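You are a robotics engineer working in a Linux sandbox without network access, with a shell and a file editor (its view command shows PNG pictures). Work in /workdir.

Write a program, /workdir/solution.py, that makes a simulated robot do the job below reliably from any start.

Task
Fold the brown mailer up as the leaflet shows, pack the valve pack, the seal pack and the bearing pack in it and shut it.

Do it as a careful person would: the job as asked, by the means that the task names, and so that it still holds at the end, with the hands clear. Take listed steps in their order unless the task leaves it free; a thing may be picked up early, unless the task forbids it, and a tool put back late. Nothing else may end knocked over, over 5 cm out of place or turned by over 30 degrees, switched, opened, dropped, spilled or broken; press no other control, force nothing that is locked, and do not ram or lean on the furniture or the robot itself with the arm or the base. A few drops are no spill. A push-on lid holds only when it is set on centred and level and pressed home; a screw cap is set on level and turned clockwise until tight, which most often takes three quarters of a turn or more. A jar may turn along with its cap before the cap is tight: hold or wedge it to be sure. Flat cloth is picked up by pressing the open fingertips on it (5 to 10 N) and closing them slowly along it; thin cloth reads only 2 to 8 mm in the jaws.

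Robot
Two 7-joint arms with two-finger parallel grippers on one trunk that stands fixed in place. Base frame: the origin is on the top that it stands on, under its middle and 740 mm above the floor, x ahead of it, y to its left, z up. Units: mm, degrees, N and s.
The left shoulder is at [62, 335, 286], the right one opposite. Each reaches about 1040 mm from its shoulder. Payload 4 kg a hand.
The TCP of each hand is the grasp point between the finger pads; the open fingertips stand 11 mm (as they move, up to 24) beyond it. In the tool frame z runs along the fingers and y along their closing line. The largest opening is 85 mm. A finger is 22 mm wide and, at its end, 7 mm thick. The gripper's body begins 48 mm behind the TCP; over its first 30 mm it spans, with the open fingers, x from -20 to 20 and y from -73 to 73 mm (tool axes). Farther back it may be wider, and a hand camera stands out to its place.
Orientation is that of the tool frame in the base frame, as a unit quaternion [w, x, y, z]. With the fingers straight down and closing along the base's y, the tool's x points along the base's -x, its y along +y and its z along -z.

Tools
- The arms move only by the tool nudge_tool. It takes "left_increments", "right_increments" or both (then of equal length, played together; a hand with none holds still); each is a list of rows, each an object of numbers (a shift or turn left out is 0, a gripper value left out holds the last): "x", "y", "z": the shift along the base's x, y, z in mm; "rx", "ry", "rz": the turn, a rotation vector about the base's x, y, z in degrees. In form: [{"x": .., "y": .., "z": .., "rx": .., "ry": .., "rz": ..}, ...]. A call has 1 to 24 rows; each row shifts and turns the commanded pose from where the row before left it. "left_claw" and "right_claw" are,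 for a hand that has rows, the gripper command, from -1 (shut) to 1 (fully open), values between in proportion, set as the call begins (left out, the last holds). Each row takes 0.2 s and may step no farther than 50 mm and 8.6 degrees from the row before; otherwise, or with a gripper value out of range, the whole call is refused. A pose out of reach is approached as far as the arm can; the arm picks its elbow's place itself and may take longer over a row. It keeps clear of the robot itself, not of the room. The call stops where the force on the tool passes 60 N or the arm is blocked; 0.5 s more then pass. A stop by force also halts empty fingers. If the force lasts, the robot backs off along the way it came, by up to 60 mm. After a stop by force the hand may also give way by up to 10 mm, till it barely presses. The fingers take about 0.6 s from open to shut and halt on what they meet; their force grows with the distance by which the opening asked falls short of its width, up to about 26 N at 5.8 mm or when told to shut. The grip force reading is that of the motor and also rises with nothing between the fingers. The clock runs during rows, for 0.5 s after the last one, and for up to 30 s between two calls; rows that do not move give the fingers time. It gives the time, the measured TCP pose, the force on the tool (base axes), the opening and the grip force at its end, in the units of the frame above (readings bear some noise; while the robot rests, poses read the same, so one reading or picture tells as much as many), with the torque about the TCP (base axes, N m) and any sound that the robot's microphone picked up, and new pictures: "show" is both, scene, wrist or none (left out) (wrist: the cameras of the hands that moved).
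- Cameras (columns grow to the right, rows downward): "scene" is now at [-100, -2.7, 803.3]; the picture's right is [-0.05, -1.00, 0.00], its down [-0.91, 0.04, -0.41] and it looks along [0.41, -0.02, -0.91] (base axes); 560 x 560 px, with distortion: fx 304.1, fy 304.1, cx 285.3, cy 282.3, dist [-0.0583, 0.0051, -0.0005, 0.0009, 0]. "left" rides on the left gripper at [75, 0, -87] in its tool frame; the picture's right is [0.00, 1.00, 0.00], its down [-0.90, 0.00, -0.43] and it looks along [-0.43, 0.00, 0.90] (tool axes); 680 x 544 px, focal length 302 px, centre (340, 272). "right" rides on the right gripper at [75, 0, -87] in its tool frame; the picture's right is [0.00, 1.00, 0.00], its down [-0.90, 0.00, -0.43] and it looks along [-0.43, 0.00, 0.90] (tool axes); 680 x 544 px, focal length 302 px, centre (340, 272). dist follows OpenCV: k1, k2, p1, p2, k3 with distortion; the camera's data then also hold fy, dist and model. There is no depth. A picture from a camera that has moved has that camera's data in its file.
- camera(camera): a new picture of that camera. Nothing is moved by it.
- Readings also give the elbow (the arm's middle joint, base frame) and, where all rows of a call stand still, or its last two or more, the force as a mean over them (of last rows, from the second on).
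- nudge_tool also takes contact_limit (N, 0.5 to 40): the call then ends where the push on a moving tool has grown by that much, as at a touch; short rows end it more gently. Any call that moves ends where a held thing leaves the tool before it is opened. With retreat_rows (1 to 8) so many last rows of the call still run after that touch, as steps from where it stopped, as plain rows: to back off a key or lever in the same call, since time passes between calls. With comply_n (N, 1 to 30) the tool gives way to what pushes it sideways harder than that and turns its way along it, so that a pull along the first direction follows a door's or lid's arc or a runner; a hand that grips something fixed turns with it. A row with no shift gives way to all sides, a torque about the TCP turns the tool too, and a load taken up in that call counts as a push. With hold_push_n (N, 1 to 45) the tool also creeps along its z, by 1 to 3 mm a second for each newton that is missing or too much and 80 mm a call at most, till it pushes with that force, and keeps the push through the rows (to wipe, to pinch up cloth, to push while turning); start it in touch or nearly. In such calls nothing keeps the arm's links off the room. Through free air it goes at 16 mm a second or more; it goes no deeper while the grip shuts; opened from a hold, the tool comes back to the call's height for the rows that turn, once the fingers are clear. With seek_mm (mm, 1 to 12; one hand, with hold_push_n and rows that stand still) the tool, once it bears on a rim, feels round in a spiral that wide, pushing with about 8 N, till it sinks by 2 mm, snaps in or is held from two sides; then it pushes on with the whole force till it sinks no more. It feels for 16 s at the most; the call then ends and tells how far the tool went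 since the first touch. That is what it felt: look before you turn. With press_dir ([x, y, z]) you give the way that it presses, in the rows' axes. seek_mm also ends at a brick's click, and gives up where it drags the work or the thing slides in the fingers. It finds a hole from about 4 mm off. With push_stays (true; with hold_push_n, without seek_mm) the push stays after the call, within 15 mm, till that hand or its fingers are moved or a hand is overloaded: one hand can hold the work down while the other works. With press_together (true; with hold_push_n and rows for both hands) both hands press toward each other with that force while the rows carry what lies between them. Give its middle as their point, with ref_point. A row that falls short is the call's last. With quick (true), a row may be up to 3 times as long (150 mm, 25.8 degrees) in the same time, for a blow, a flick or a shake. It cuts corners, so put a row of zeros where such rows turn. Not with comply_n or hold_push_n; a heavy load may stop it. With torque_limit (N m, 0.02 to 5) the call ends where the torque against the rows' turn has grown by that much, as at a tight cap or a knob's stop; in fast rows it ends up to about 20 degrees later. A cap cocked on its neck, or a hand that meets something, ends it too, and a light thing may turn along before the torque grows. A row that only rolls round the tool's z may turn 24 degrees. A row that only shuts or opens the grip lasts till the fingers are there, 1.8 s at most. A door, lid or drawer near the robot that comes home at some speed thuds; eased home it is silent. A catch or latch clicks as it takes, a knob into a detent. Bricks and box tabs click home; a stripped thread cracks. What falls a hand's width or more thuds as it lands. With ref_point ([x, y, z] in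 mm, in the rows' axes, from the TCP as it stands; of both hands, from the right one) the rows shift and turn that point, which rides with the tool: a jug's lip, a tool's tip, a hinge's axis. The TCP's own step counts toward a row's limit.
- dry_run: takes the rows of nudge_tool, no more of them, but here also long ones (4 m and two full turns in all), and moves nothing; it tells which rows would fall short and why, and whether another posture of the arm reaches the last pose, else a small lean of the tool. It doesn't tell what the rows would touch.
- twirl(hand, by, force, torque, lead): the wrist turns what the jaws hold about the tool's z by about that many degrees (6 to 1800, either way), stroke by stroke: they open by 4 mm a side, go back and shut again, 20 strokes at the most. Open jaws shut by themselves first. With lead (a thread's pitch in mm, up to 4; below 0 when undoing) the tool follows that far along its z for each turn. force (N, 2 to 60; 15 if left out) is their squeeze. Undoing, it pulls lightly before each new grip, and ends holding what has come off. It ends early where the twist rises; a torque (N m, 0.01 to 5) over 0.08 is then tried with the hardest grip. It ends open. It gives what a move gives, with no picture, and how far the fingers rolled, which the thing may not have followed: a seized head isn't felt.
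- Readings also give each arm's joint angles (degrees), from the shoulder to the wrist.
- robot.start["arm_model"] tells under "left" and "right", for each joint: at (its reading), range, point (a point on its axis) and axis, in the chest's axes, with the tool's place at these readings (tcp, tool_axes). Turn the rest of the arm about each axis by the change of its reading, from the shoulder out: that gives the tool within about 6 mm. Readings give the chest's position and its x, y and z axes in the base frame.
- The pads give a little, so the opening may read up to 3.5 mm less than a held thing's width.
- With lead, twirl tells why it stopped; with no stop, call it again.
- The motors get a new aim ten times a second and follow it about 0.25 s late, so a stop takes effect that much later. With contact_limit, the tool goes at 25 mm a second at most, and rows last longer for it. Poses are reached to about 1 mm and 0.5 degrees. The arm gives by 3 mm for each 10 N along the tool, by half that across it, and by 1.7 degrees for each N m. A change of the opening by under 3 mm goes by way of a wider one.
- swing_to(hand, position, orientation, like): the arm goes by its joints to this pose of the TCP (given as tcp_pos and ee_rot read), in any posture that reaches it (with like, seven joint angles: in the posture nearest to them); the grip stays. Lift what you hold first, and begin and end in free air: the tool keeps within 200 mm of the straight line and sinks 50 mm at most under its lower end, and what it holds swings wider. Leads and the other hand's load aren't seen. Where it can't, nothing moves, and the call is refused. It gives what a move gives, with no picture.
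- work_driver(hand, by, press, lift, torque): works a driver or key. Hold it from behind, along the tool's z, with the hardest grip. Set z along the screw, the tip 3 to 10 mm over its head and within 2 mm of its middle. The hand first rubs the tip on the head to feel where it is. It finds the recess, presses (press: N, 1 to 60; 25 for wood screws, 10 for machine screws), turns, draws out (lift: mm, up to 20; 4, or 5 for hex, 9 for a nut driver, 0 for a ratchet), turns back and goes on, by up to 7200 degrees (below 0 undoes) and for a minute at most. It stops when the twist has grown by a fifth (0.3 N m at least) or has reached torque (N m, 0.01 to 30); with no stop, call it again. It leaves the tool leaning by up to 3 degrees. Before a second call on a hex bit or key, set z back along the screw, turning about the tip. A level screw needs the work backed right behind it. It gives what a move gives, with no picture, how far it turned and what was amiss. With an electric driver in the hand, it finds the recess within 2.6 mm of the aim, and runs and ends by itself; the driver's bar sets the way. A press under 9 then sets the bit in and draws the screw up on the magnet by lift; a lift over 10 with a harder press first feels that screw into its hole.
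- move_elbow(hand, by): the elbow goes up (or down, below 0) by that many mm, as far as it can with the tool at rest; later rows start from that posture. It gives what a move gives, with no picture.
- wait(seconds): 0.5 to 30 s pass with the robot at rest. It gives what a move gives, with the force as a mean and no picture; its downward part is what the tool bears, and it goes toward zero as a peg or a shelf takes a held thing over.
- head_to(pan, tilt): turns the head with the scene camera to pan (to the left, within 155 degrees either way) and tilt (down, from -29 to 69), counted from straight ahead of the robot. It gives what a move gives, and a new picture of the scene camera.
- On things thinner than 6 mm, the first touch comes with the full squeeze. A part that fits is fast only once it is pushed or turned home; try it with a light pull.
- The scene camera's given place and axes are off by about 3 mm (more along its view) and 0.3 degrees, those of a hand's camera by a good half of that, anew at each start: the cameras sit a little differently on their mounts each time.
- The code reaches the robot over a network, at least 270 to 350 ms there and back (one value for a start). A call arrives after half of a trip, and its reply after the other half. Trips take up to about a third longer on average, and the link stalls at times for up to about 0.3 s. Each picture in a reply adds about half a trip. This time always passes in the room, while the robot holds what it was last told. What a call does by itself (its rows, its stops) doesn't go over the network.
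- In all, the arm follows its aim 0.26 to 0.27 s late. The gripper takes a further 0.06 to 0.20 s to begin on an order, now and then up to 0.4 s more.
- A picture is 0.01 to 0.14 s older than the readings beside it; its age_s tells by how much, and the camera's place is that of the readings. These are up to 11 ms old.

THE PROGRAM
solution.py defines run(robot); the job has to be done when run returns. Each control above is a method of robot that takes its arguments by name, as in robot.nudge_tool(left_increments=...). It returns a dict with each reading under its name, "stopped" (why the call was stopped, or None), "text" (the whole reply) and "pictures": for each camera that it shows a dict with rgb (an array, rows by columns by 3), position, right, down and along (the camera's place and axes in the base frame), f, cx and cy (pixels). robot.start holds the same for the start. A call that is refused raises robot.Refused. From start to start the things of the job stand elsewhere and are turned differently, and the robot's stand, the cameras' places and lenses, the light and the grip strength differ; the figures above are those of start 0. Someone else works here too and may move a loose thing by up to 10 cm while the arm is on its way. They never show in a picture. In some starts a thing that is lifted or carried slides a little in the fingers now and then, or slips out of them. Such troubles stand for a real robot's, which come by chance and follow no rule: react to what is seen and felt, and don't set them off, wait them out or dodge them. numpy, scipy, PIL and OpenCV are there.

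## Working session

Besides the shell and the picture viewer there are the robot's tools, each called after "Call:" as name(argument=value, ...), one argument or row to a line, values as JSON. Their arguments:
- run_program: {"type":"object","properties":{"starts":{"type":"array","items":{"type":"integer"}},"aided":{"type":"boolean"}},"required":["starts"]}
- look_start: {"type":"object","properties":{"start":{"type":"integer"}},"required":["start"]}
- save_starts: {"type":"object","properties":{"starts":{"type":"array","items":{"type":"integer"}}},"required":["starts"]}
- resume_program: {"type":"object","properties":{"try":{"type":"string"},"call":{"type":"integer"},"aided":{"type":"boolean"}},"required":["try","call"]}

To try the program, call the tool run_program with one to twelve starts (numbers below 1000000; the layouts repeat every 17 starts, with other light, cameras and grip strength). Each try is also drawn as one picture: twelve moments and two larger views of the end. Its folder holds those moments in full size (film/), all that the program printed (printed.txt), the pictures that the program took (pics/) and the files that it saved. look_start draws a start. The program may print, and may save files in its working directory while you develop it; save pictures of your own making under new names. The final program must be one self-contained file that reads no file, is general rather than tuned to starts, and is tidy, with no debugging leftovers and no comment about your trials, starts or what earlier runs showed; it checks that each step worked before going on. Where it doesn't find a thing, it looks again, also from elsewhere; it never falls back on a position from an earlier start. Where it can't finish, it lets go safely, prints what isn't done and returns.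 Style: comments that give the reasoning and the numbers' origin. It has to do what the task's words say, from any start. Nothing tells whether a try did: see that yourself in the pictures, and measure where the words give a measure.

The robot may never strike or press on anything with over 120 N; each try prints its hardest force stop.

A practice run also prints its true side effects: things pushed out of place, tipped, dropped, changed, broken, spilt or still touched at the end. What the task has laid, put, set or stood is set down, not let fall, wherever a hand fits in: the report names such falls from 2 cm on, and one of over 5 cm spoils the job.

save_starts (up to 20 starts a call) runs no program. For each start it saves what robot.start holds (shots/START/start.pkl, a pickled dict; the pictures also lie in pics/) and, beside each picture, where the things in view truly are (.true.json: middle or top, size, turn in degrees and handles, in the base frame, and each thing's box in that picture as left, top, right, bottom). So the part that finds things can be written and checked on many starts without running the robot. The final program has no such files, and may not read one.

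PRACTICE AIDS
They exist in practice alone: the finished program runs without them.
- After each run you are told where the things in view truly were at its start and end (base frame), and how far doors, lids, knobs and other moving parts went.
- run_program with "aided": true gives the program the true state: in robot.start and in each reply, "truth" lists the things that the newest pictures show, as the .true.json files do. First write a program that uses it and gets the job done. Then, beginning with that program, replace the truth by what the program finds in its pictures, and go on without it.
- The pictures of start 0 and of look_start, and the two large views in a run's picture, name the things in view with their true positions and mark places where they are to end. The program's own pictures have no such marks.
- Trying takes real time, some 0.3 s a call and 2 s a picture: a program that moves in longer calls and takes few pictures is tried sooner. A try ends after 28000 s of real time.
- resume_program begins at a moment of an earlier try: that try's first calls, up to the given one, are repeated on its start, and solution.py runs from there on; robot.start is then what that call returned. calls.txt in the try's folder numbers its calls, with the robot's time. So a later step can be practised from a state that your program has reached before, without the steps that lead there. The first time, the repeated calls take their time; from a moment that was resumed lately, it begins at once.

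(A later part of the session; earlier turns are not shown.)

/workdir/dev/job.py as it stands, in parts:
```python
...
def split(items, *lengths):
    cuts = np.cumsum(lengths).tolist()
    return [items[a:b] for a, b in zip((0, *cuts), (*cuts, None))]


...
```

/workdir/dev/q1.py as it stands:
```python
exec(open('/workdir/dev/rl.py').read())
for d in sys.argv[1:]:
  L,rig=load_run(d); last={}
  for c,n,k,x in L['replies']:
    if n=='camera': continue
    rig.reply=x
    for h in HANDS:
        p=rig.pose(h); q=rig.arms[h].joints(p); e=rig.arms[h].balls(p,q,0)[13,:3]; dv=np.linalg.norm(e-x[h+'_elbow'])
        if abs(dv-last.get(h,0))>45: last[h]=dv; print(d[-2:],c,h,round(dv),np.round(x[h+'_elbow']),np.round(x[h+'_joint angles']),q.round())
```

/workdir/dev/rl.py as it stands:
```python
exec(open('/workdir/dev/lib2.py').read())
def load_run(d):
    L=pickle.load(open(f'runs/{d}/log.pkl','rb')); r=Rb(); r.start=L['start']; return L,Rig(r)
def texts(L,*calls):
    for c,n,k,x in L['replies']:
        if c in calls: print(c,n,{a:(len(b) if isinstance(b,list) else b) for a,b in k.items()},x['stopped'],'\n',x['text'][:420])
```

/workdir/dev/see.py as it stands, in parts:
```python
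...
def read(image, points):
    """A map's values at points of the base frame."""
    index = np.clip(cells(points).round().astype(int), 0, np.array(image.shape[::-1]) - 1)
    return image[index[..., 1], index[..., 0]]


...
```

```bash
cd /workdir; tail -32 runs/049_start10/log.txt | cut -c1-250; echo ======; awk '/^haul/{f=1} f' runs/049_start5/log.txt | cut -c1-200; grep places runs/049_start{5,10}/log.txt
```

```text
    [151 332s] l[-24. -76.  73.] F[ 0.5 -0.4  0.2] w0.4
  look[154 334s] (163,-8,191) shift 1 edges 234 stray 0.043 n2 cpu 1.3 front=19 | err 0.7
prise front [154 334s]
    [155 340s] l[ -25. -148.   17.] F[-0.   0.3 -1.7] w0.4
  way[155 340s] 22 left lean(-28,-0,+v)@[ -23. -148.   17.] hold lean(22,-0,+v)@[-30.  35.   7.]
  look[158 342s] (163,-9,191) shift 0 edges 238 stray 0.019 n1 cpu 0.6  | err 0.7
    [159 344s] l[ -23. -146.    5.] F[ 0.8 -0.1  0.2] w0.4
    [160 347s] l[ -24. -136.    3.] F[ -4.2 -11.6   3.7] w0.4
    [161 350s] l[-22. -55.  58.] F[ 0.7 -5.4  1.5] w0.4
    [162 351s] l[-24. -76.  73.] F[ 0.7  0.3 -0.6] w0.4
  look[165 353s] (162,-9,191) shift 0 edges 201 stray 0.065 n4 cpu 2.8 front=81 | err 0.8 fe+:0/-29
haul [165 353s]
    [166 358s] r[-27.  34.  14.] F[ 0.2 -0.1  0.2] w0.0
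    [167 364s] l[  1. -82.  81.] F[-0.6 -1.1 -0.1] w72.3 r[-106.   68.  126.] F[0.4 0.3 0.7] w0.0
    [168 369s] r[-225.  251.  235.] F[-0.8 -0.3 -0.5] w0.0
    [169 370s] r[-236.  283.  266.] F[-0.6 -0.7  0. ] w0.0
  look[172 372s] (162,-6,190) shift 4 edges 219 stray 0.018 n1 cpu 0.6  | err 1.9 front:81/59 fe+:0/-23
    [173 375s] l[ 27. -73.  38.] F[-0.3  0.1 -0.4] w72.3
    [174 377s] l[ 31. -71.  31.] F[ 0.8 -0.   1.2] w2.7
drag [174 377s]
    [175 382s] l[ 29. -71.  32.] F[ 0.1 -1.   1. ] w2.7
  tip 0 left lean(-30,-9,-u)@[ 30. -72.  31.] hold lean(-0,22,-u)@[-80. 150.   7.]
tip_floor [175 382s]
  look[178 384s] (344,137,90) shift 3 edges 247 stray 0.045 n1 cpu 0.8 front=78 | err 1.4 fe+:0/-21
    [179 392s] r[-220.  -37.  178.] F[-0.8  0.8  0.7] w0.0 right hand out of reach, approached as far as the arm can: row 14 (row 14: the arm would m
    elbow [180 394s] right 252 -> 249 1.4s tool 0.3 
  !! Slip an arm was stopped on its way [180 394s]
  !! Slip an arm was stopped on its way [180 394s]
    [181 396s] l[  8. -79.  73.] F[-0.7 -0.4 -0.6] w38.0
  look[184 397s] (339,137,90) shift 5 edges 208 stray 0.018 n1 cpu 0.5 front=81 | err 0.7 front:81/59 fe+:0/-21
    [185 402s] l[ 103. -109.  266.] F[-0.1 -0.1  0.3] w38.0 r[-378. -111.  266.] F[0.2 0.1 0.4] w0.0
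    elbow [186 405s] right 208 -> 66 2.6s tool 0.5 
======
haul [57 146s]
    [58 150s] r[-29.  51.   3.] F[-2.1 -2.   8.9] w0.0
    [59 154s] l[-62. -79.  87.] F[ 0.1 -0.4 -0.1] w72.4 r[ 59. 488. 257.] F[ 0.3 -0.5  0.4] w0.0
    [60 156s] l[-66. -82.  89.] F[ 0.8 -0.1  0.4] w72.4
  look[63 157s] (253,399,200) shift 3 edges 365 stray 0.017 n1 cpu 0.6  | err 1.1
    [64 161s] l[-66. -72.  38.] F[-0.1 -0.3  1.5] w72.4
    [65 162s] l[-67. -68.  34.] F[ 0.1  4.8 13.6] w4.0
drag [65 162s]
    [66 165s] l[-65. -72.  35.] F[-0.6  0.4  0.9] w2.6
  tip 15 left lean(-0,-10,-u)@[-65. -72.  34.] hold lean(-0,22,+v)@[ 45. 115.   8.]
tip_floor [66 165s]
  look[69 167s] (329,373,153) shift 1 edges 379 stray 0.020 n1 cpu 0.9 front=80 | err 1.0
    [70 174s] r[-189.  256.  174.] F[-0.3 -0.5  0.5] w0.0
    [71 179s] r[-76. 154.  88.] F[-0.1  0.3  0.6] w0.0
    [72 183s] r[ 45. 115.  18.] F[0.4 0.1 0.6] w0.0
    elbow [73 184s] right 72 -> 48 1.6s tool 0.4 
  look[76 186s] (329,373,153) shift 0 edges 275 stray 0.012 n1 cpu 0.6  | err 1.3
    [77 188s] r[ 45. 116.   9.] F[-0.5 -0.4 -1. ] w0.0
    [78 190s] r[ 45. 115.   6.] F[-2.5  8.6 21.4] w0.0
    [79 194s] l[-65.  94. 166.] F[-0.7 -1.6  5.9] w3.2
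    [80 195s] l[-65.  94. 166.] F[-0.2  0.1 12. ] w3.2
    [81 197s] r[ 44. 117.  14.] F[ 0.9 -0.5  0.4] w0.0
    [82 202s] r[-157.  377.  213.] F[-0.7  0.9  0.3] w0.0
    [83 203s] r[-237.  381.  265.] F[-0.4  0.6  0.8] w0.0
    [84 205s] l[-64. 177. 121.] F[ 1.8 -1.9  8.2] w5.3
    [86 219s] l[-67. -74.  35.] F[1.5 0.3 4.4] w2.6
  look[89 221s] (332,376,152) shift 6 edges 378 stray 0.015 n1 cpu 0.9 back=63 | err 3.5
    [90 227s] l[-62. -53.  33.] F[ 0.3 -0.5  3.5] w3.1
    [91 229s] l[-62. -76.  33.] F[1.7 0.1 1.3] w2.6
    [92 231s] l[-61. -96.  76.] F[-0.1  0.8 -0.7] w38.3
  look[95 232s] (328,374,152) shift 4 edges 635 stray 0.018 n1 cpu 0.9 front=60 | err 0.9 back:62/67
haul [95 232s]
  !! Trouble no arm can move the mailer [95 232s]
    [96 237s] l[-168.   57.  270.] F[0.4 0.7 0.1] w38.3 r[-243.  376.  265.] F[-0.4 -1.  -1.2] w0.0
    elbow [97 238s] left 91 -> 66 1.6s tool 1.1 
runs/049_start5/log.txt:places [252. 397. 200.] [285 240  78] [329. 374. 153.] cpu 59
runs/049_start5/log.txt:carry seal pack spare_places [10 28s]
runs/049_start5/log.txt:carry bearing pack spare_places [23 86s]
runs/049_start10/log.txt:places [ 186. -153.  275.] [345   0  90] [345. 140.  90.] cpu 44
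runs/049_start10/log.txt:carry valve pack spare_places [10 26s]
runs/049_start10/log.txt:carry seal pack spare_places [23 85s]
```

```bash
cd /workdir; awk '/^swing|^prise/{f=1} f' runs/049_start10/log.txt | grep -v '^  look' | cut -c1-150 | sed -n '1,22p'; grep "look\|^prise\|!!" runs/049_start10/log.txt | awk '/prise/{f=1} f' | cut -c1-130 | grep -v "n1 cpu" | head -30; python3 dev/q1.py 049_start10 | tail -8 | cut -c1-170; python3 - <<'EOF'
exec(open('/workdir/dev/rl.py').read())
L,rig=load_run('049_start10')
for c,n,k,x in L['replies']:
    if c in (179,180,186): print(n,{a:b for a,b in k.items() if 'incr' not in a},[l for l in x['text'].split('\n') if not l.startswith(('left_','right_','chest','head'))])
EOF
```

```text
swing [39 118s]
    [40 141s] r[-123.  294.  180.] F[1.1 0.4 0. ] w0.0 l[-332.  -36.  304.] F[ 0.   0.1 -0.1] w0.4
    elbow [41 142s] right 82 -> 59 1.5s tool 0.3 
    elbow [42 144s] left 125 -> 97 1.5s tool 0.0 
    [43 148s] r[-111.  283.   19.] F[ 0.3 -0.5  0.4] w0.0 l[-121.   93.  145.] F[ 0.4  0.4 -0.4] w0.4
    [44 151s] l[-81. 100.  18.] F[ 0.4 -0.  -0.3] w0.4
    elbow [45 153s] left 85 -> 38 1.7s tool 0.1 
  way[45 153s] 4 right lean(-0,-18,-u)@[-112.  283.   17.] hold lean(-0,-22,-u)@[-80. 100.   7.]
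    [49 157s] l[-80. 100.   6.] F[-0.9  0.9  0. ] w0.4
    [50 159s] l[-80. 100.   4.] F[-1.8 -0.4  7.1] w0.4
    [55 169s] r[-112.  283.   17.] F[-0.1 -0.3  0. ] w0.0
prise front [58 171s]
    [59 179s] l[-67. 104.  15.] F[ 0.5  0.6 -0.3] w0.4
    [60 184s] l[-54.  -7. 139.] F[ 0.2  0.  -0.1] w0.4 r[-44. 257.  94.] F[ 0.  -0.3  0.4] w0.0
    [61 189s] l[ -25. -147.   17.] F[-0.3 -0.3  0.4] w0.4 r[-63. 155.  93.] F[-0.2 -0.9 -0.7] w0.0
    elbow [62 191s] right 66 -> 56 1.4s tool 0.3 
    [63 195s] r[-30.  53.  18.] F[-0.1 -0.4 -0.1] w0.0
    elbow [64 197s] right 125 -> 49 1.9s tool 0.5 
  way[64 197s] 13 left lean(-15,-0,+v)@[ -23. -148.   15.] hold lean(22,-0,+v)@[-30.  52.   7.]
    [68 205s] l[ -23. -147.   14.] F[-0.3 -0.1 -0.8] w0.4 r[-30.  52.  18.] F[ 0.   0.2 -0.4] w0.0
  way[68 205s] 17 left lean(-28,-0,+v)@[ -23. -148.   17.] hold lean(22,-0,+v)@[-30.  52.   7.]
    [72 209s] r[-30.  52.   5.] F[ 0.7 -0.5  0.1] w0.0
prise front [58 171s]
  look[67 199s] (160,12,190) shift 77 edges 263 stray 0.021 n2 cpu 2.0  | err 1.4
  !! Slip no edge was felt [78 218s]
  look[81 219s] (160,12,190) shift 0 edges 243 stray 0.021 n2 cpu 1.4 front=-1 | err 1.5
prise front [81 219s]
  !! Slip no edge was felt [87 232s]
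  look[90 233s] (160,12,190) shift 0 edges 242 stray 0.020 n2 cpu 1.3 front=-0 | err 1.4
prise front [90 233s]
  !! Slip no edge was felt [96 245s]
  look[99 247s] (160,12,190) shift 0 edges 244 stray 0.020 n2 cpu 1.3 front=-0 | err 1.3
prise front [99 247s]
  !! Slip stopped in row 5 (right hand): the force on the tool passed its limit at 60 N (the readings are from after the stop); th
  look[109 262s] (160,10,190) shift 3 edges 245 stray 0.020 n2 cpu 1.3 front=-0 | err 2.1
prise front [109 262s]
  look[124 286s] (162,-7,191) shift 18 edges 235 stray 0.022 n2 cpu 1.3 front=-1 | err 1.6
prise front [124 286s]
  look[142 314s] (162,-8,191) shift 1 edges 239 stray 0.023 n2 cpu 1.3 front=-1 | err 1.1
prise front [142 314s]
  look[154 334s] (163,-8,191) shift 1 edges 234 stray 0.043 n2 cpu 1.3 front=19 | err 0.7
prise front [154 334s]
  look[165 353s] (162,-9,191) shift 0 edges 201 stray 0.065 n4 cpu 2.8 front=81 | err 0.8 fe+:0/-29
  !! Slip an arm was stopped on its way [180 394s]
  !! Slip an arm was stopped on its way [180 394s]
10 25 right 40 [150. -82. 612.] [  71.   40.  -12.   91.   29.   52. -104.] [ 79.  39.  -0.  92.  20.  50. -96.]
10 40 left 125 [-94. 486. 646.] [ 44. -31. -14. 123.  -6.  77.  31.] [ 79. -29.  -0. 123.   5.  77.   6.]
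10 43 left 45 [135. 194. 676.] [ 63.  22. -19. 115.  41.  49. 100.] [ 78.  21.   0. 116.  33.  44. 108.]
10 63 right 125 [ 221. -108.  605.] [ 55.  41. -35. 129.  77.  45. 116.] [ 81.  35.  -0. 130.  63.  24. 129.]
10 64 right 49 [148. -99. 628.] [ 70.  36. -14. 129.  70.  32. 122.] [ 80.  35.  -0. 130.  63.  24. 129.]
10 169 right 2 [ 157. -310.  696.] [15. 14.  3. 94. -1. 72. 93.] [13. 14. -0. 94. -0. 72. 92.]
10 179 right 252 [ 363. -329.  584.] [  2.  46. -80. 103.  56.  85.  82.] [ 49.  20.  -0. 104.  16.  58. 122.]
10 186 right 66 [ 180. -369.  688.] [-16.  18. -38.  92.  12.  74.  88.] [ 13.  14.  -0.  94.   0.  72. 100.]
nudge_tool {'right_claw': -1.0} ['time_s: 392.4', 'right hand out of reach, approached as far as the arm can: row 14 (row 14: the arm would meet the other arm; short by 16.0 mm and 6.0 degrees)', "right joints allow a turn about the tool's z of: [0.0, -30.0]", 'stops so far: 1, the hardest at 60 N']
move_elbow {'hand': 'right', 'by': 96.1160051358612} ['time_s: 393.8', 'right hand out of reach, approached as far as the arm can: row 1', 'stops so far: 1, the hardest at 60 N']
move_elbow {'hand': 'right', 'by': 64.7242397622606} ['time_s: 404.9', 'stops so far: 1, the hardest at 60 N']
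```

View /workdir/runs/049_start10/film.png

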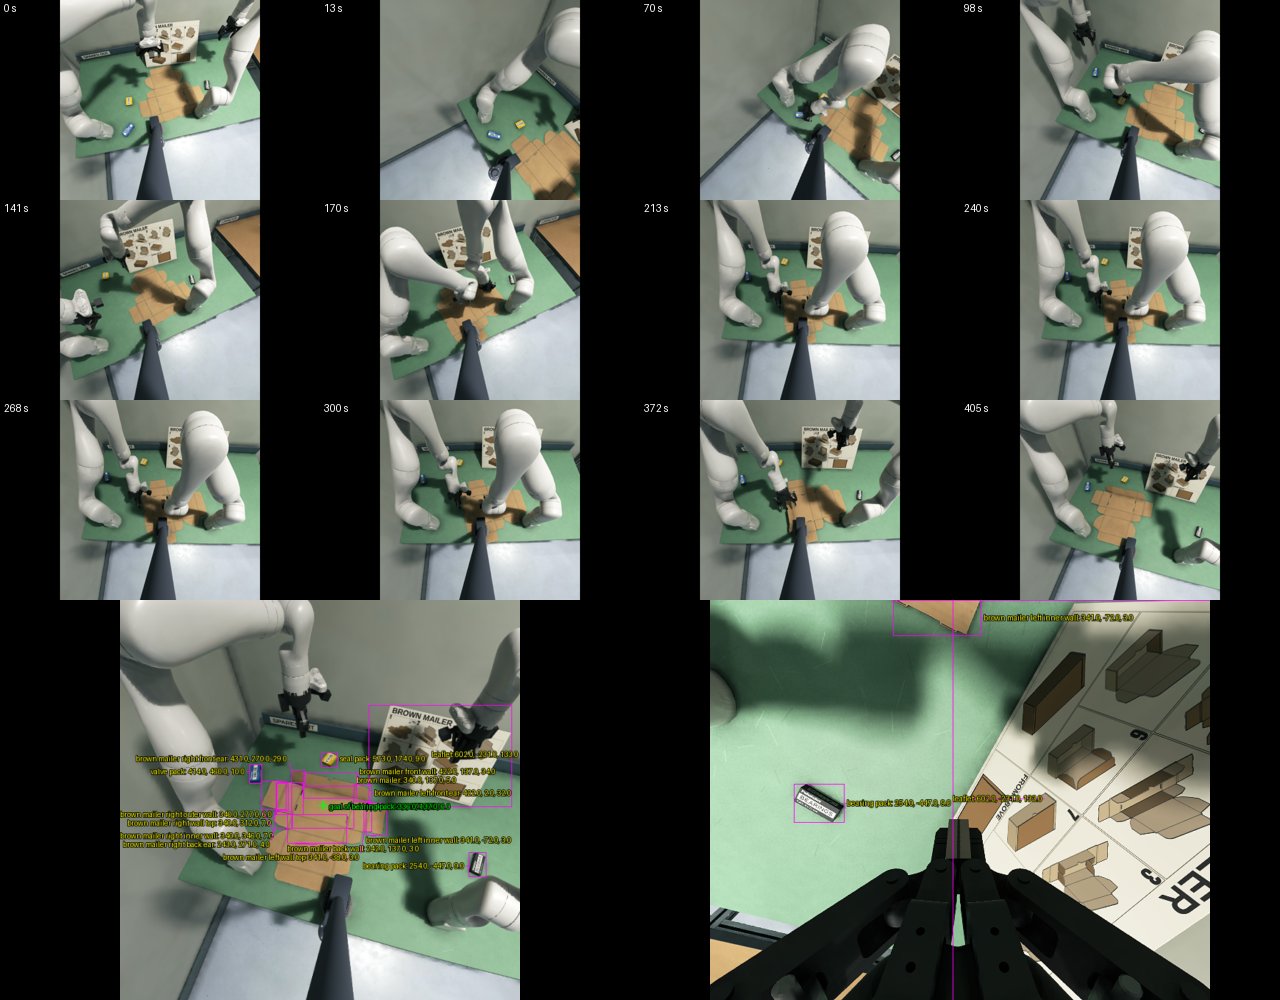

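```bash
cd /workdir; wc -l dev/*.py | tail -50; ls runs | tail -12
```

```text
    37 dev/base0.py
    65 dev/base1.py
   379 dev/core.py
   147 dev/dbg.py
    33 dev/e1.py
    23 dev/e2.py
    10 dev/e3.py
    20 dev/e4.py
    19 dev/grip.py
   471 dev/job.py
   305 dev/job_old.py
    42 dev/kin.py
    25 dev/lay.py
    15 dev/lib.py
    20 dev/lib2.py
     3 dev/mkreh.py
    68 dev/mock.py
     8 dev/p1.py
     9 dev/p2.py
    10 dev/p3.py
   226 dev/place.py
   482 dev/plans.py
     9 dev/q1.py
    13 dev/q2.py
    22 dev/q3.py
     9 dev/q4.py
     8 dev/q5.py
    21 dev/rect.py
   342 dev/rig.py
     6 dev/rl.py
   131 dev/scene.py
   435 dev/see.py
    19 dev/t1.py
     9 dev/t2.py
    16 dev/t3.py
    14 dev/t4.py
    12 dev/t5.py
    12 dev/t6.py
    10 dev/t7.py
    20 dev/top.py
    19 dev/v1.py
    13 dev/v2.py
    13 dev/v3.py
    14 dev/v4.py
  3584 total
047_start24
047_start25
048_start10
048_start12
048_start16
048_start4
049_start1
049_start10
049_start12
049_start16
049_start4
049_start5
```

```bash
cd /workdir; cat dev/job.py
```

```text
# ----------------------------------------------------------------- the job

def split(items, *lengths):
    cuts = np.cumsum(lengths).tolist()
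    return [items[a:b] for a, b in zip((0, *cuts), (*cuts, None))]


def bent_apart(one, other, panels):
    """How far these panels' corners lie from where they are in the other state, in the mailer frame."""
    return max((np.linalg.norm(one.on(name, PANEL_POINTS[name]) - other.on(name, PANEL_POINTS[name]), axis=1).max()
                for name in panels), default=0)


# The front wall can be gripped from 40 degrees on; the back wall counts as raised from 55.
RAISED = {"front": 40, "back": 55}


class Job:
    def __init__(self, robot):
        self.rig = Rig(robot)
        self.scene = Scene(self.rig)
        self.chooser = self.hold = self.taken = self.before = self.set_at = None
        self.clicks = 0

    # -- what all steps share

    def holds_so(self, hand, hold):
        return hand in self.rig.pressing and max(gap(self.hold.poses[-1], hold.poses[-1])) < 0.5

    def approach(self, step):
        """Bring one hand to the start of the best plan that it can get to, and the other over the place to hold."""
        rig, box = self.rig, self.scene.box
        for way in self.chooser.pairings(step, box, self.holds_so)[:8]:
            helper = OTHER[way.hand]
            goals = {way.hand: box.place(way.plan.poses[0])}
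            if not self.holds_so(helper, way.hold):
                goals[helper] = box.place(way.hold.poses[0])
            self.let_go(goals)
            if rig.go(goals, self.scene.cloud(), {way.hand: way.plan.opening, helper: way.hold.opening}):
                return way
        raise Trouble("the arms find no way to work together")

    def hold_down(self, hand, hold):
        rig, box = self.rig, self.scene.box
        for pose, jaws in zip(hold.poses[1:], hold.jaws[1:]):
            rig.stroke(hand, [box.place(pose)], jaws, step=15)
        if hold.opening == GRIP_JAWS:
            self.check_card(hand)
        rig.press(hand, hold.newtons)
        self.hold = hold
        self.scene.expect(hold.folds)

    def begin(self, make, *part):
        """Get ready for a step; gives the working hand, its plan and its path.

        The step is planned anew if a look from close by shows the mailer to lie otherwise."""
        scene = self.scene
        for _ in range(3):
            planned = scene.box
            step = make(planned, *part)
            way = self.approach(step)
            if apart(planned, scene.look()) < 12 and bent_apart(planned, scene.box, step.folds) < 6:
                break
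        if OTHER[way.hand] not in self.rig.pressing:
            self.hold_down(OTHER[way.hand], way.hold)
            scene.look()
        self.before = scene.box
        scene.expect(step.folds)
        return way.hand, way.plan, [scene.box.place(pose) for pose in way.plan.poses]

    def check_card(self, hand):
        """Card reads about 3 mm in the jaws."""
        self.rig.gripping.add(hand)
        if not 1 < self.rig.width(hand) < 6:
            raise Slip("the fingers missed the card")

    def take(self, hand, pose):
        self.rig.stroke(hand, [pose], step=25)
        self.rig.move(hand, [pose], 0)
        self.check_card(hand)

    def let_go(self, hands=HANDS):
        rig = self.rig
        for hand in rig.gripping & set(hands):
            rig.gripping.discard(hand)
            at = rig.pose(hand)
            rig.move(hand, [at] * 2 + [drawn(at, 45)], GRIP_JAWS + 8)

    def attempt(self, action, *part):
        """Do an action, as far as it goes, and look what came of it."""
        with contextlib.suppress(Slip):
            action(*part)
            return self.scene.look()
        self.let_go()
        return self.scene.look()

    def insist(self, panel, aim, least, action, *part):
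        """Repeat an action till the panel rests at the aim; in the end the least will do."""
        for _ in range(3):
            if self.attempt(action, *part).folds[panel] >= aim:
                return
        if self.scene.box.folds[panel] < least:
            raise Trouble("a panel does not stay folded")

    # -- front and back walls

    def raise_long_walls(self):
        scene = self.scene
        scene.survey()
        self.chooser = Chooser(self.rig, scene.room)
        work, tip = self.chooser.places(scene.box)
        self.clear_way(work, tip)
        for _ in range(10):
            box = scene.box
            tipped = box.folds["back"] > RAISED["back"]
            if tipped and apart(box, work) < 20:
                return self.insist("front", 72, 62, self.overfold)
            if box.folds["front"] > RAISED["front"]:
                self.attempt(self.haul, None if tipped else tip, work)
            elif tipped or box.folds["front"] or self.chooser.direct_way(box, tip):
                self.attempt(self.prise, "front")
            else:
                self.attempt(self.swing, tip)
        raise Trouble("the long walls do not come up")

    def swing(self, goal):
        found = self.chooser.swing(self.scene.box, goal)
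        if not found:
            raise Trouble("there is no room to work on the mailer")
        pivot, angle, _ = found
        hand, _, path = self.begin(swinging, pivot, angle)
        self.scene.box = swung(self.scene.box, pivot, angle)
        self.rig.stroke(hand, path[1:], step=22)

    def prise(self, panel):
        """The finger feels for the edge 1 mm over the table, where no friction is felt, and the path moves with it."""
        rig = self.rig
        hand, plan, (_, touch, *path) = self.begin(prising_up, panel)
        push, late = self.scene.box.axes @ plan.push, 0
        rig.stroke(hand, [shifted(touch, -6 * push)])
        rig.settle(hand)
        if self.before.folds[panel] < 6:
            if not rig.move(hand, [shifted(touch, mm * push) for mm in (-5, 6)], contact_limit=3, step=2):
                raise Slip("no edge was felt")
            late = np.clip((rig.pose(hand)[0] - touch[0]) @ push, -5, 5)
        low, *arc, off = [shifted(pose, late * push) for pose in path]
        rig.stroke(hand, [low, low, arc[0]], rest=2)
        # An arm that reaches far gives twice as much, and has to be aimed deeper.
        deeper = 0
        for _ in range(3):
            missing = BITE_N + rig.force(hand) @ push
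            if missing < 2.5 or self.before.folds[panel] >= 6:
                break
            deeper += min(missing / 1.5, 5)
            rig.stroke(hand, [shifted(arc[0], deeper * push)], rest=2)
        rig.stroke(hand, [shifted(pose, deeper * max(cos(angle), 0) * push) for pose, angle in zip(arc, PRISED)])
        rig.stroke(hand, [off])

    def haul(self, tip, work):
        """With the front wall in hand: to the tipping place, the floor tipped, on to the work place; as far as one grip serves."""
        rig, scene, chooser = self.rig, self.scene, self.chooser
        planned = scene.box
        for tow in chooser.hauls(planned, tip, work):
            hand, poses = tow.grip.hand, tow.grip.plan.poses
            if rig.go({hand: planned.place(poses[0]), OTHER[hand]: tow.aside}, scene.cloud(), {hand: CARRY_JAWS}):
                break
        else:
            raise Trouble("no arm can move the mailer")
        if apart(planned, scene.look()) > 12:
            return
        scene.expect({"front": CARRIED})
        self.take(hand, scene.box.place(poses[1]))
        # The wall's edge sticks on a pad as the jaws draw it upright, so the grip ends up to 6 mm short.
        short = np.clip(rig.pose(hand)[0][2] - poses[1][0][2], 0, 8) * W @ poses[1][1]
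        poses = [shifted(pose, pose[1] @ short) for pose in poses]
        tow = tow._replace(grip=tow.grip._replace(plan=tow.grip.plan._replace(poses=poses)))
        self.drag(tow)
        if tow.grip.hold:
            self.tip_floor(tow.grip)
            tow = chooser.tow(scene.box, work, [tow.grip])
            if tow and rig.go({OTHER[hand]: tow.aside}, scene.cloud()):
                self.drag(tow)
        _, bending, easing, _ = split(self.in_hand(hand, poses), 2, 4, 3)
        scene.expect({"front": 58})
        rig.stroke(hand, bending, rest=8)
        rig.stroke(hand, easing)
        self.let_go()

    def in_hand(self, hand, poses):
        """The path of a grip on the front wall, shifted to where the hand has it now."""
        path = [self.scene.box.place(pose) for pose in poses]
        return [shifted(pose, (self.rig.aim[hand][0] - path[1][0]) * (1, 1, 0)) for pose in path]

    def drag(self, tow):
        """The wall is lifted by 1 mm on the way, which eases the friction."""
        path = [state.place(tow.grip.plan.poses[1]) for state in tow.way]
        self.scene.box = self.scene.box.moved(tow.way[-1].x, tow.way[-1].y, tow.way[-1].yaw)
        self.rig.stroke(tow.grip.hand, [shifted(pose, W) for pose in path[1:]] + path[-1:], step=25)

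    def tip_floor(self, grip):
        """The other hand holds the back wall flat till the floor stands upright.

        From there the floor itself pins the crease to the table, as a strut
        with 14 N, and can go on to 141 degrees."""
        rig, scene, hand, helper = self.rig, self.scene, grip.hand, OTHER[grip.hand]
        if not rig.go({helper: scene.look().place(grip.hold.poses[0])}, scene.cloud(), {helper: 0}):
            raise Slip("the other hand cannot get to the lid")
        box = scene.look()
        self.hold_down(helper, grip.hold)
        _, up, over, back = split(self.in_hand(hand, grip.plan.poses), 2 + len(LEFT_OFF), len(TIP_UP), len(TIP_OVER))
        scene.expect(self.chooser.tipping.folds)
        rig.stroke(hand, up + [shifted(up[-1], -3.5 * W)], rest=2)
        sink = 3.5 + np.clip((14 - rig.force(hand)[2]) / 3.3, -2, 3)
        rig.stroke(hand, [shifted(up[-1], -sink * W)])
        upright = tipping_states(box)[len(TIP_UP) - 1]
        asides = rig.asides(helper, rig.survey(hand, stack(over + back), 0)[1])
        if not any(rig.go({helper: aside}, upright.to_base(upright.points())) for aside in asides):
            rig.stroke(hand, up[::-1] + back[-1:])
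            raise Slip("the other hand cannot leave the lid")
        rig.stroke(hand, [shifted(pose, -sink * share * W) for pose, share in zip(over, (1, 0.8, 0.5, 0, 0, 0))])
        rig.wait(CREEP)
        rig.stroke(hand, back)
        scene.expect({"front": CARRIED}, LOCKED * 2)
        scene.look()

    def overfold(self):
        hand, _, path = self.begin(overfolding)
        self.rig.stroke(hand, path[1:-4], rest=12)
        self.rig.stroke(hand, path[-4:])

    # -- ears and side walls

    def fold_ears(self):
        for ear in EARS:
            self.insist(ear, 70, 58, self.fold_ear, ear)

    def fold_ear(self, ear):
        hand, _, path = self.begin(ear_folding, ear)
        self.rig.stroke(hand, path[1:-3], rest=3)
        self.rig.stroke(hand, path[-3:])

    def raise_outer_walls(self):
        for s in (1, -1):
            self.insist(("inner", s), 42, 32, self.prise, ("inner", s))
            self.insist(("outer", s), 38, 28, self.bend, outer_lifting, s)

    def bend(self, make, *part):
        """Grip an end panel, take it round, wait a moment and ease it back."""
        hand, _, path = self.begin(make, *part)
        self.take(hand, path[1])
        self.rig.stroke(hand, path[2:-3], rest=3)
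        self.rig.stroke(hand, path[-3:])
        self.let_go([hand])

    def roll_inner_walls(self):
        """Each of a wall's two tabs clicks home. Failing the clicks, a wall that stays upright by itself is locked too."""
        for s in (1, -1):
            self.clicks = 0
            for _ in range(4):
                self.attempt(self.roll, s)
                if self.clicks >= 2:
                    break
            else:
                if self.scene.box.folds["outer", s] < 82:
                    raise Trouble("an inner wall does not stay in its slots")
                self.expect_locked(s)

    def expect_locked(self, s):
        self.scene.expect(UPRIGHT | {ear: min(self.scene.box.folds[ear], 100) for ear in EARS}, 3)
        self.scene.expect(side_folds(s, 90, 180) | {ear: 90 for ear in EARS if ear[1] == s}, LOCKED)

    def roll(self, s):
        """Only a full pinch brings the tabs over their slots, but it also jams them: the jaws ease while the palm presses."""
        rig, scene = self.rig, self.scene
        free = scene.box
        hand, _, path = self.begin(rolling, s)
        scene.box = self.before
        _, bending, closing, pinching = split(path, 1, 6, 5)
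        try:
            if min(scene.box.folds[name] for name in UPRIGHT) < 80:
                raise Slip("the long walls were not drawn upright")
            rig.stroke(hand, bending, step=20)
            rig.stroke(hand, closing)
            for pose, jaws in zip(pinching, (*ROLL_JAWS[1:-1], 0)):
                rig.stroke(hand, [pose] * 2, jaws)
            for jaws in (0, 6, 9.5) * 2:
                rig.move(hand, [rig.aim[hand]], jaws, rest=6, hold_push_n=45, press_dir=[0, 0, -1])
                self.clicks += rig.reply["text"].count("click")
                if self.clicks >= 2:
                    break
        finally:
            at = rig.pose(hand)
            rig.move(hand, [shifted(at, 4 * W)] * 2 + [shifted(at, 80 * W - 12 * free.axes[:, 1])], 25 if self.clicks >= 2 else 50)
            if self.clicks >= 2:
                self.expect_locked(s)
            else:
                rig.lift_off(OTHER[hand], 25)
                scene.expect({name: free.folds[name] for name in self.hold.folds} | side_folds(s, 55, 75))

    # -- packs

    def clear_way(self, work, tip):
        """Set packs aside that the card would sweep along, or that lie where the hands will work."""
        scene = self.scene
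        box = scene.box
        way = self.chooser.direct_way(box, tip) or (self.chooser.swing(box, tip) or [[]])[-1]
        self.taken = swept_by([box, *way, *towed(tip, work)], 12) | swept_by([work.folded({"back": 90})], 40)
        for name, pack in list(scene.packs.items()):
            if read(self.taken, pack.points()).any():
                with contextlib.suppress(Trouble):
                    self.carry(name, self.spare_places)
                if name not in scene.packs:
                    scene.search(name)
        scene.look()

    def spare_places(self, name):
        others = [cv2.convexHull(pack.corners(15)[:, :2].astype(np.float32))[:, 0] for n, pack in self.scene.packs.items() if n != name]
        return self.chooser.spare_places(self.scene.packs[name], self.taken | painted(others))

    def berths(self, name):
        return [berth(self.scene.box, name, self.scene.packs[name].size[1])]

    def pack_all(self):
        for name in BERTHS:
            self.pack(name)

    def pack(self, name):
        """A pack that no arm can both grip and set in its berth is first moved to where it can be gripped upright."""
        scene = self.scene
        for _ in range(7):
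            if name not in scene.packs and not scene.search(name):
                raise Trouble(f"the {name} is not in sight")
            if stowed(scene.packs[name], scene.box):
                del scene.packs[name]
                return
            direct = self.chooser.carries(scene.packs[name], self.berths(name), scene.box)
            with contextlib.suppress(Slip):
                self.carry(name, self.berths if direct else self.spare_places)
        raise Trouble(f"the {name} could not be brought into the box")

    def reach_over(self, name, targets):
        """Hover over a pack and see it from there; gives the hand, its grasp and the target."""
        rig, scene = self.rig, self.scene
        for _ in range(4):
            pack = scene.packs[name]
            for hand, grasp, target in self.chooser.carries(pack, targets(name), scene.box)[:8]:
                over, above = (shifted(within(pose, grasp.poses[0]), HOVER * W) for pose in (pack.pose(), target))
                aside = rig.parked(OTHER[hand], rig.survey(hand, stack([over, above]), grasp.opening)[1])
                if (aside and rig.can_carry(hand, over, above, aside, scene.cloud(without=name))
                        and rig.go({hand: over, OTHER[hand]: aside}, scene.cloud(), {hand: grasp.opening})):
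                    break
            else:
                raise Trouble(f"no arm can move the {name}")
            seen = scene.search(name, pack)
            if not seen:
                break
            # A pack looks the same from both ends.
            spin = wrap(2 * (seen.yaw - pack.yaw)) / 2
            scene.packs[name] = seen._replace(yaw=pack.yaw + spin)
            if seen.size == pack.size and abs(spin) < 15 and np.linalg.norm(within(seen.pose(), grasp.poses[0])[0] - rig.pose(hand)[0] + HOVER * W) < 25:
                return hand, grasp, target
        raise Slip(f"the {name} was lost from sight")

    def carry(self, name, targets):
        rig, scene = self.rig, self.scene
        hand, grasp, target = self.reach_over(name, targets)
        pack = scene.packs.pop(name)
        take = within(pack.pose(), grasp.poses[0])

        def check():
            if abs(rig.width(hand) - grasp.jaws[0]) > 8:
                raise Slip(f"the {name} is not in the hand")

        try:
            rig.stroke(hand, [shifted(take, 28 * W)], step=30)
            rig.stroke(hand, [take], step=5, contact_limit=6)
            rig.move(hand, [take] * 2, 0)
            rig.gripping.add(hand)
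            rig.laden.add(hand)
            check()
            rig.stroke(hand, [shifted(take, HOVER * W)], step=30)
            check()
            if not rig.go({hand: shifted(within(target, grasp.poses[0]), HOVER * W)}, scene.cloud()):
                target = pack.pose()
            elif targets == self.berths:
                berth_in_box = scene.box.local(target)
                target = scene.look().place(berth_in_box)
            down = within(target, grasp.poses[0])
            rig.stroke(hand, [shifted(down, 68 * W)])
            check()
        finally:
            self.set_down(hand, grasp.jaws[0])
        # Where it was set down as planned, it need not be looked for.
        if self.set_at is not None and abs(self.set_at - down[0][2]) < 22:
            (x, y, _), axes = target
            scene.packs[name] = pack._replace(x=x, y=y, yaw=np.degrees(np.arctan2(axes[1, 0], axes[0, 0])))

    def set_down(self, hand, width):
        """Lower what the hand holds till it bears on something, open a little and rise."""
        rig = self.rig
        self.set_at = None
        if hand in rig.laden and rig.width(hand) > 12:
            rig.move(hand, [shifted(rig.aim[hand], -(rig.point(hand, reach(width) * W)[2] - 2) * W)], step=5, contact_limit=3)
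            self.set_at = rig.pose(hand)[0][2] if rig.width(hand) > 12 else None
        rig.gripping.discard(hand)
        rig.laden.discard(hand)
        at = rig.pose(hand)
        rig.move(hand, [at] * 2 + [shifted(drawn(at, 25), 60 * W)], width + 10)

    # -- the lid

    def fold_flaps(self):
        for s in (1, -1):
            self.insist(("wing", s), 81, 72, self.fold_wing, s)
        self.insist("tuck", 45, 35, self.bend, tuck_folding)

    def fold_wing(self, s):
        """The finger goes on till the crease resists, and waits there while the card creeps."""
        rig = self.rig
        hand, _, path = self.begin(wing_folding, s)
        rig.stroke(hand, path[1:-3])
        rig.move(hand, [shifted(path[-4], -10 * self.before.axes @ self.before.panel("lid")[0][:, 2])], step=2, contact_limit=3.5)
        rig.wait(CREEP)
        rig.stroke(hand, path[-3:])

    def shut_lid(self):
        for _ in range(3):
            box = self.attempt(self.shut)
            if box.folds["back"] + box.folds["lid"] > 174:
                return
        raise Trouble("the lid does not stay shut")

    def shut(self):
        rig, scene = self.rig, self.scene
        hand, _, path = self.begin(shutting)
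        lowering, bending, entering, closing = split(path, 7, 3, 2)
        try:
            rig.stroke(hand, lowering, step=15)
            rig.stroke(hand, bending, step=15)
            rig.stroke(hand, entering, contact_limit=8)
            rig.stroke(hand, closing, step=15, rest=5)
        except Slip:
            scene.expect({"lid": 35, "tuck": 65})
            raise
        finally:
            rig.move(hand, [shifted(rig.pose(hand), 60 * W)], step=12)

    def finish(self):
        self.let_go()
        if self.scene.box:
            with contextlib.suppress(Slip):
                self.scene.park()


STAGES = [("raise the front and back walls", Job.raise_long_walls), ("fold the ears in", Job.fold_ears),
          ("raise the outer walls", Job.raise_outer_walls), ("roll the inner walls into their slots", Job.roll_inner_walls),
          ("pack the three packs", Job.pack_all), ("fold the lid's wings and tuck flap", Job.fold_flaps),
          ("shut the lid", Job.shut_lid)]


def run(robot):
    job = Job(robot)
    for k, (_, stage) in enumerate(STAGES):
        try:
            stage(job)
        except (Trouble, robot.Refused) as why:
            print(f"Stopped: {why}. Not done: " + "; ".join(name for name, _ in STAGES[k:]) + ".")
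            break
    job.finish()
```

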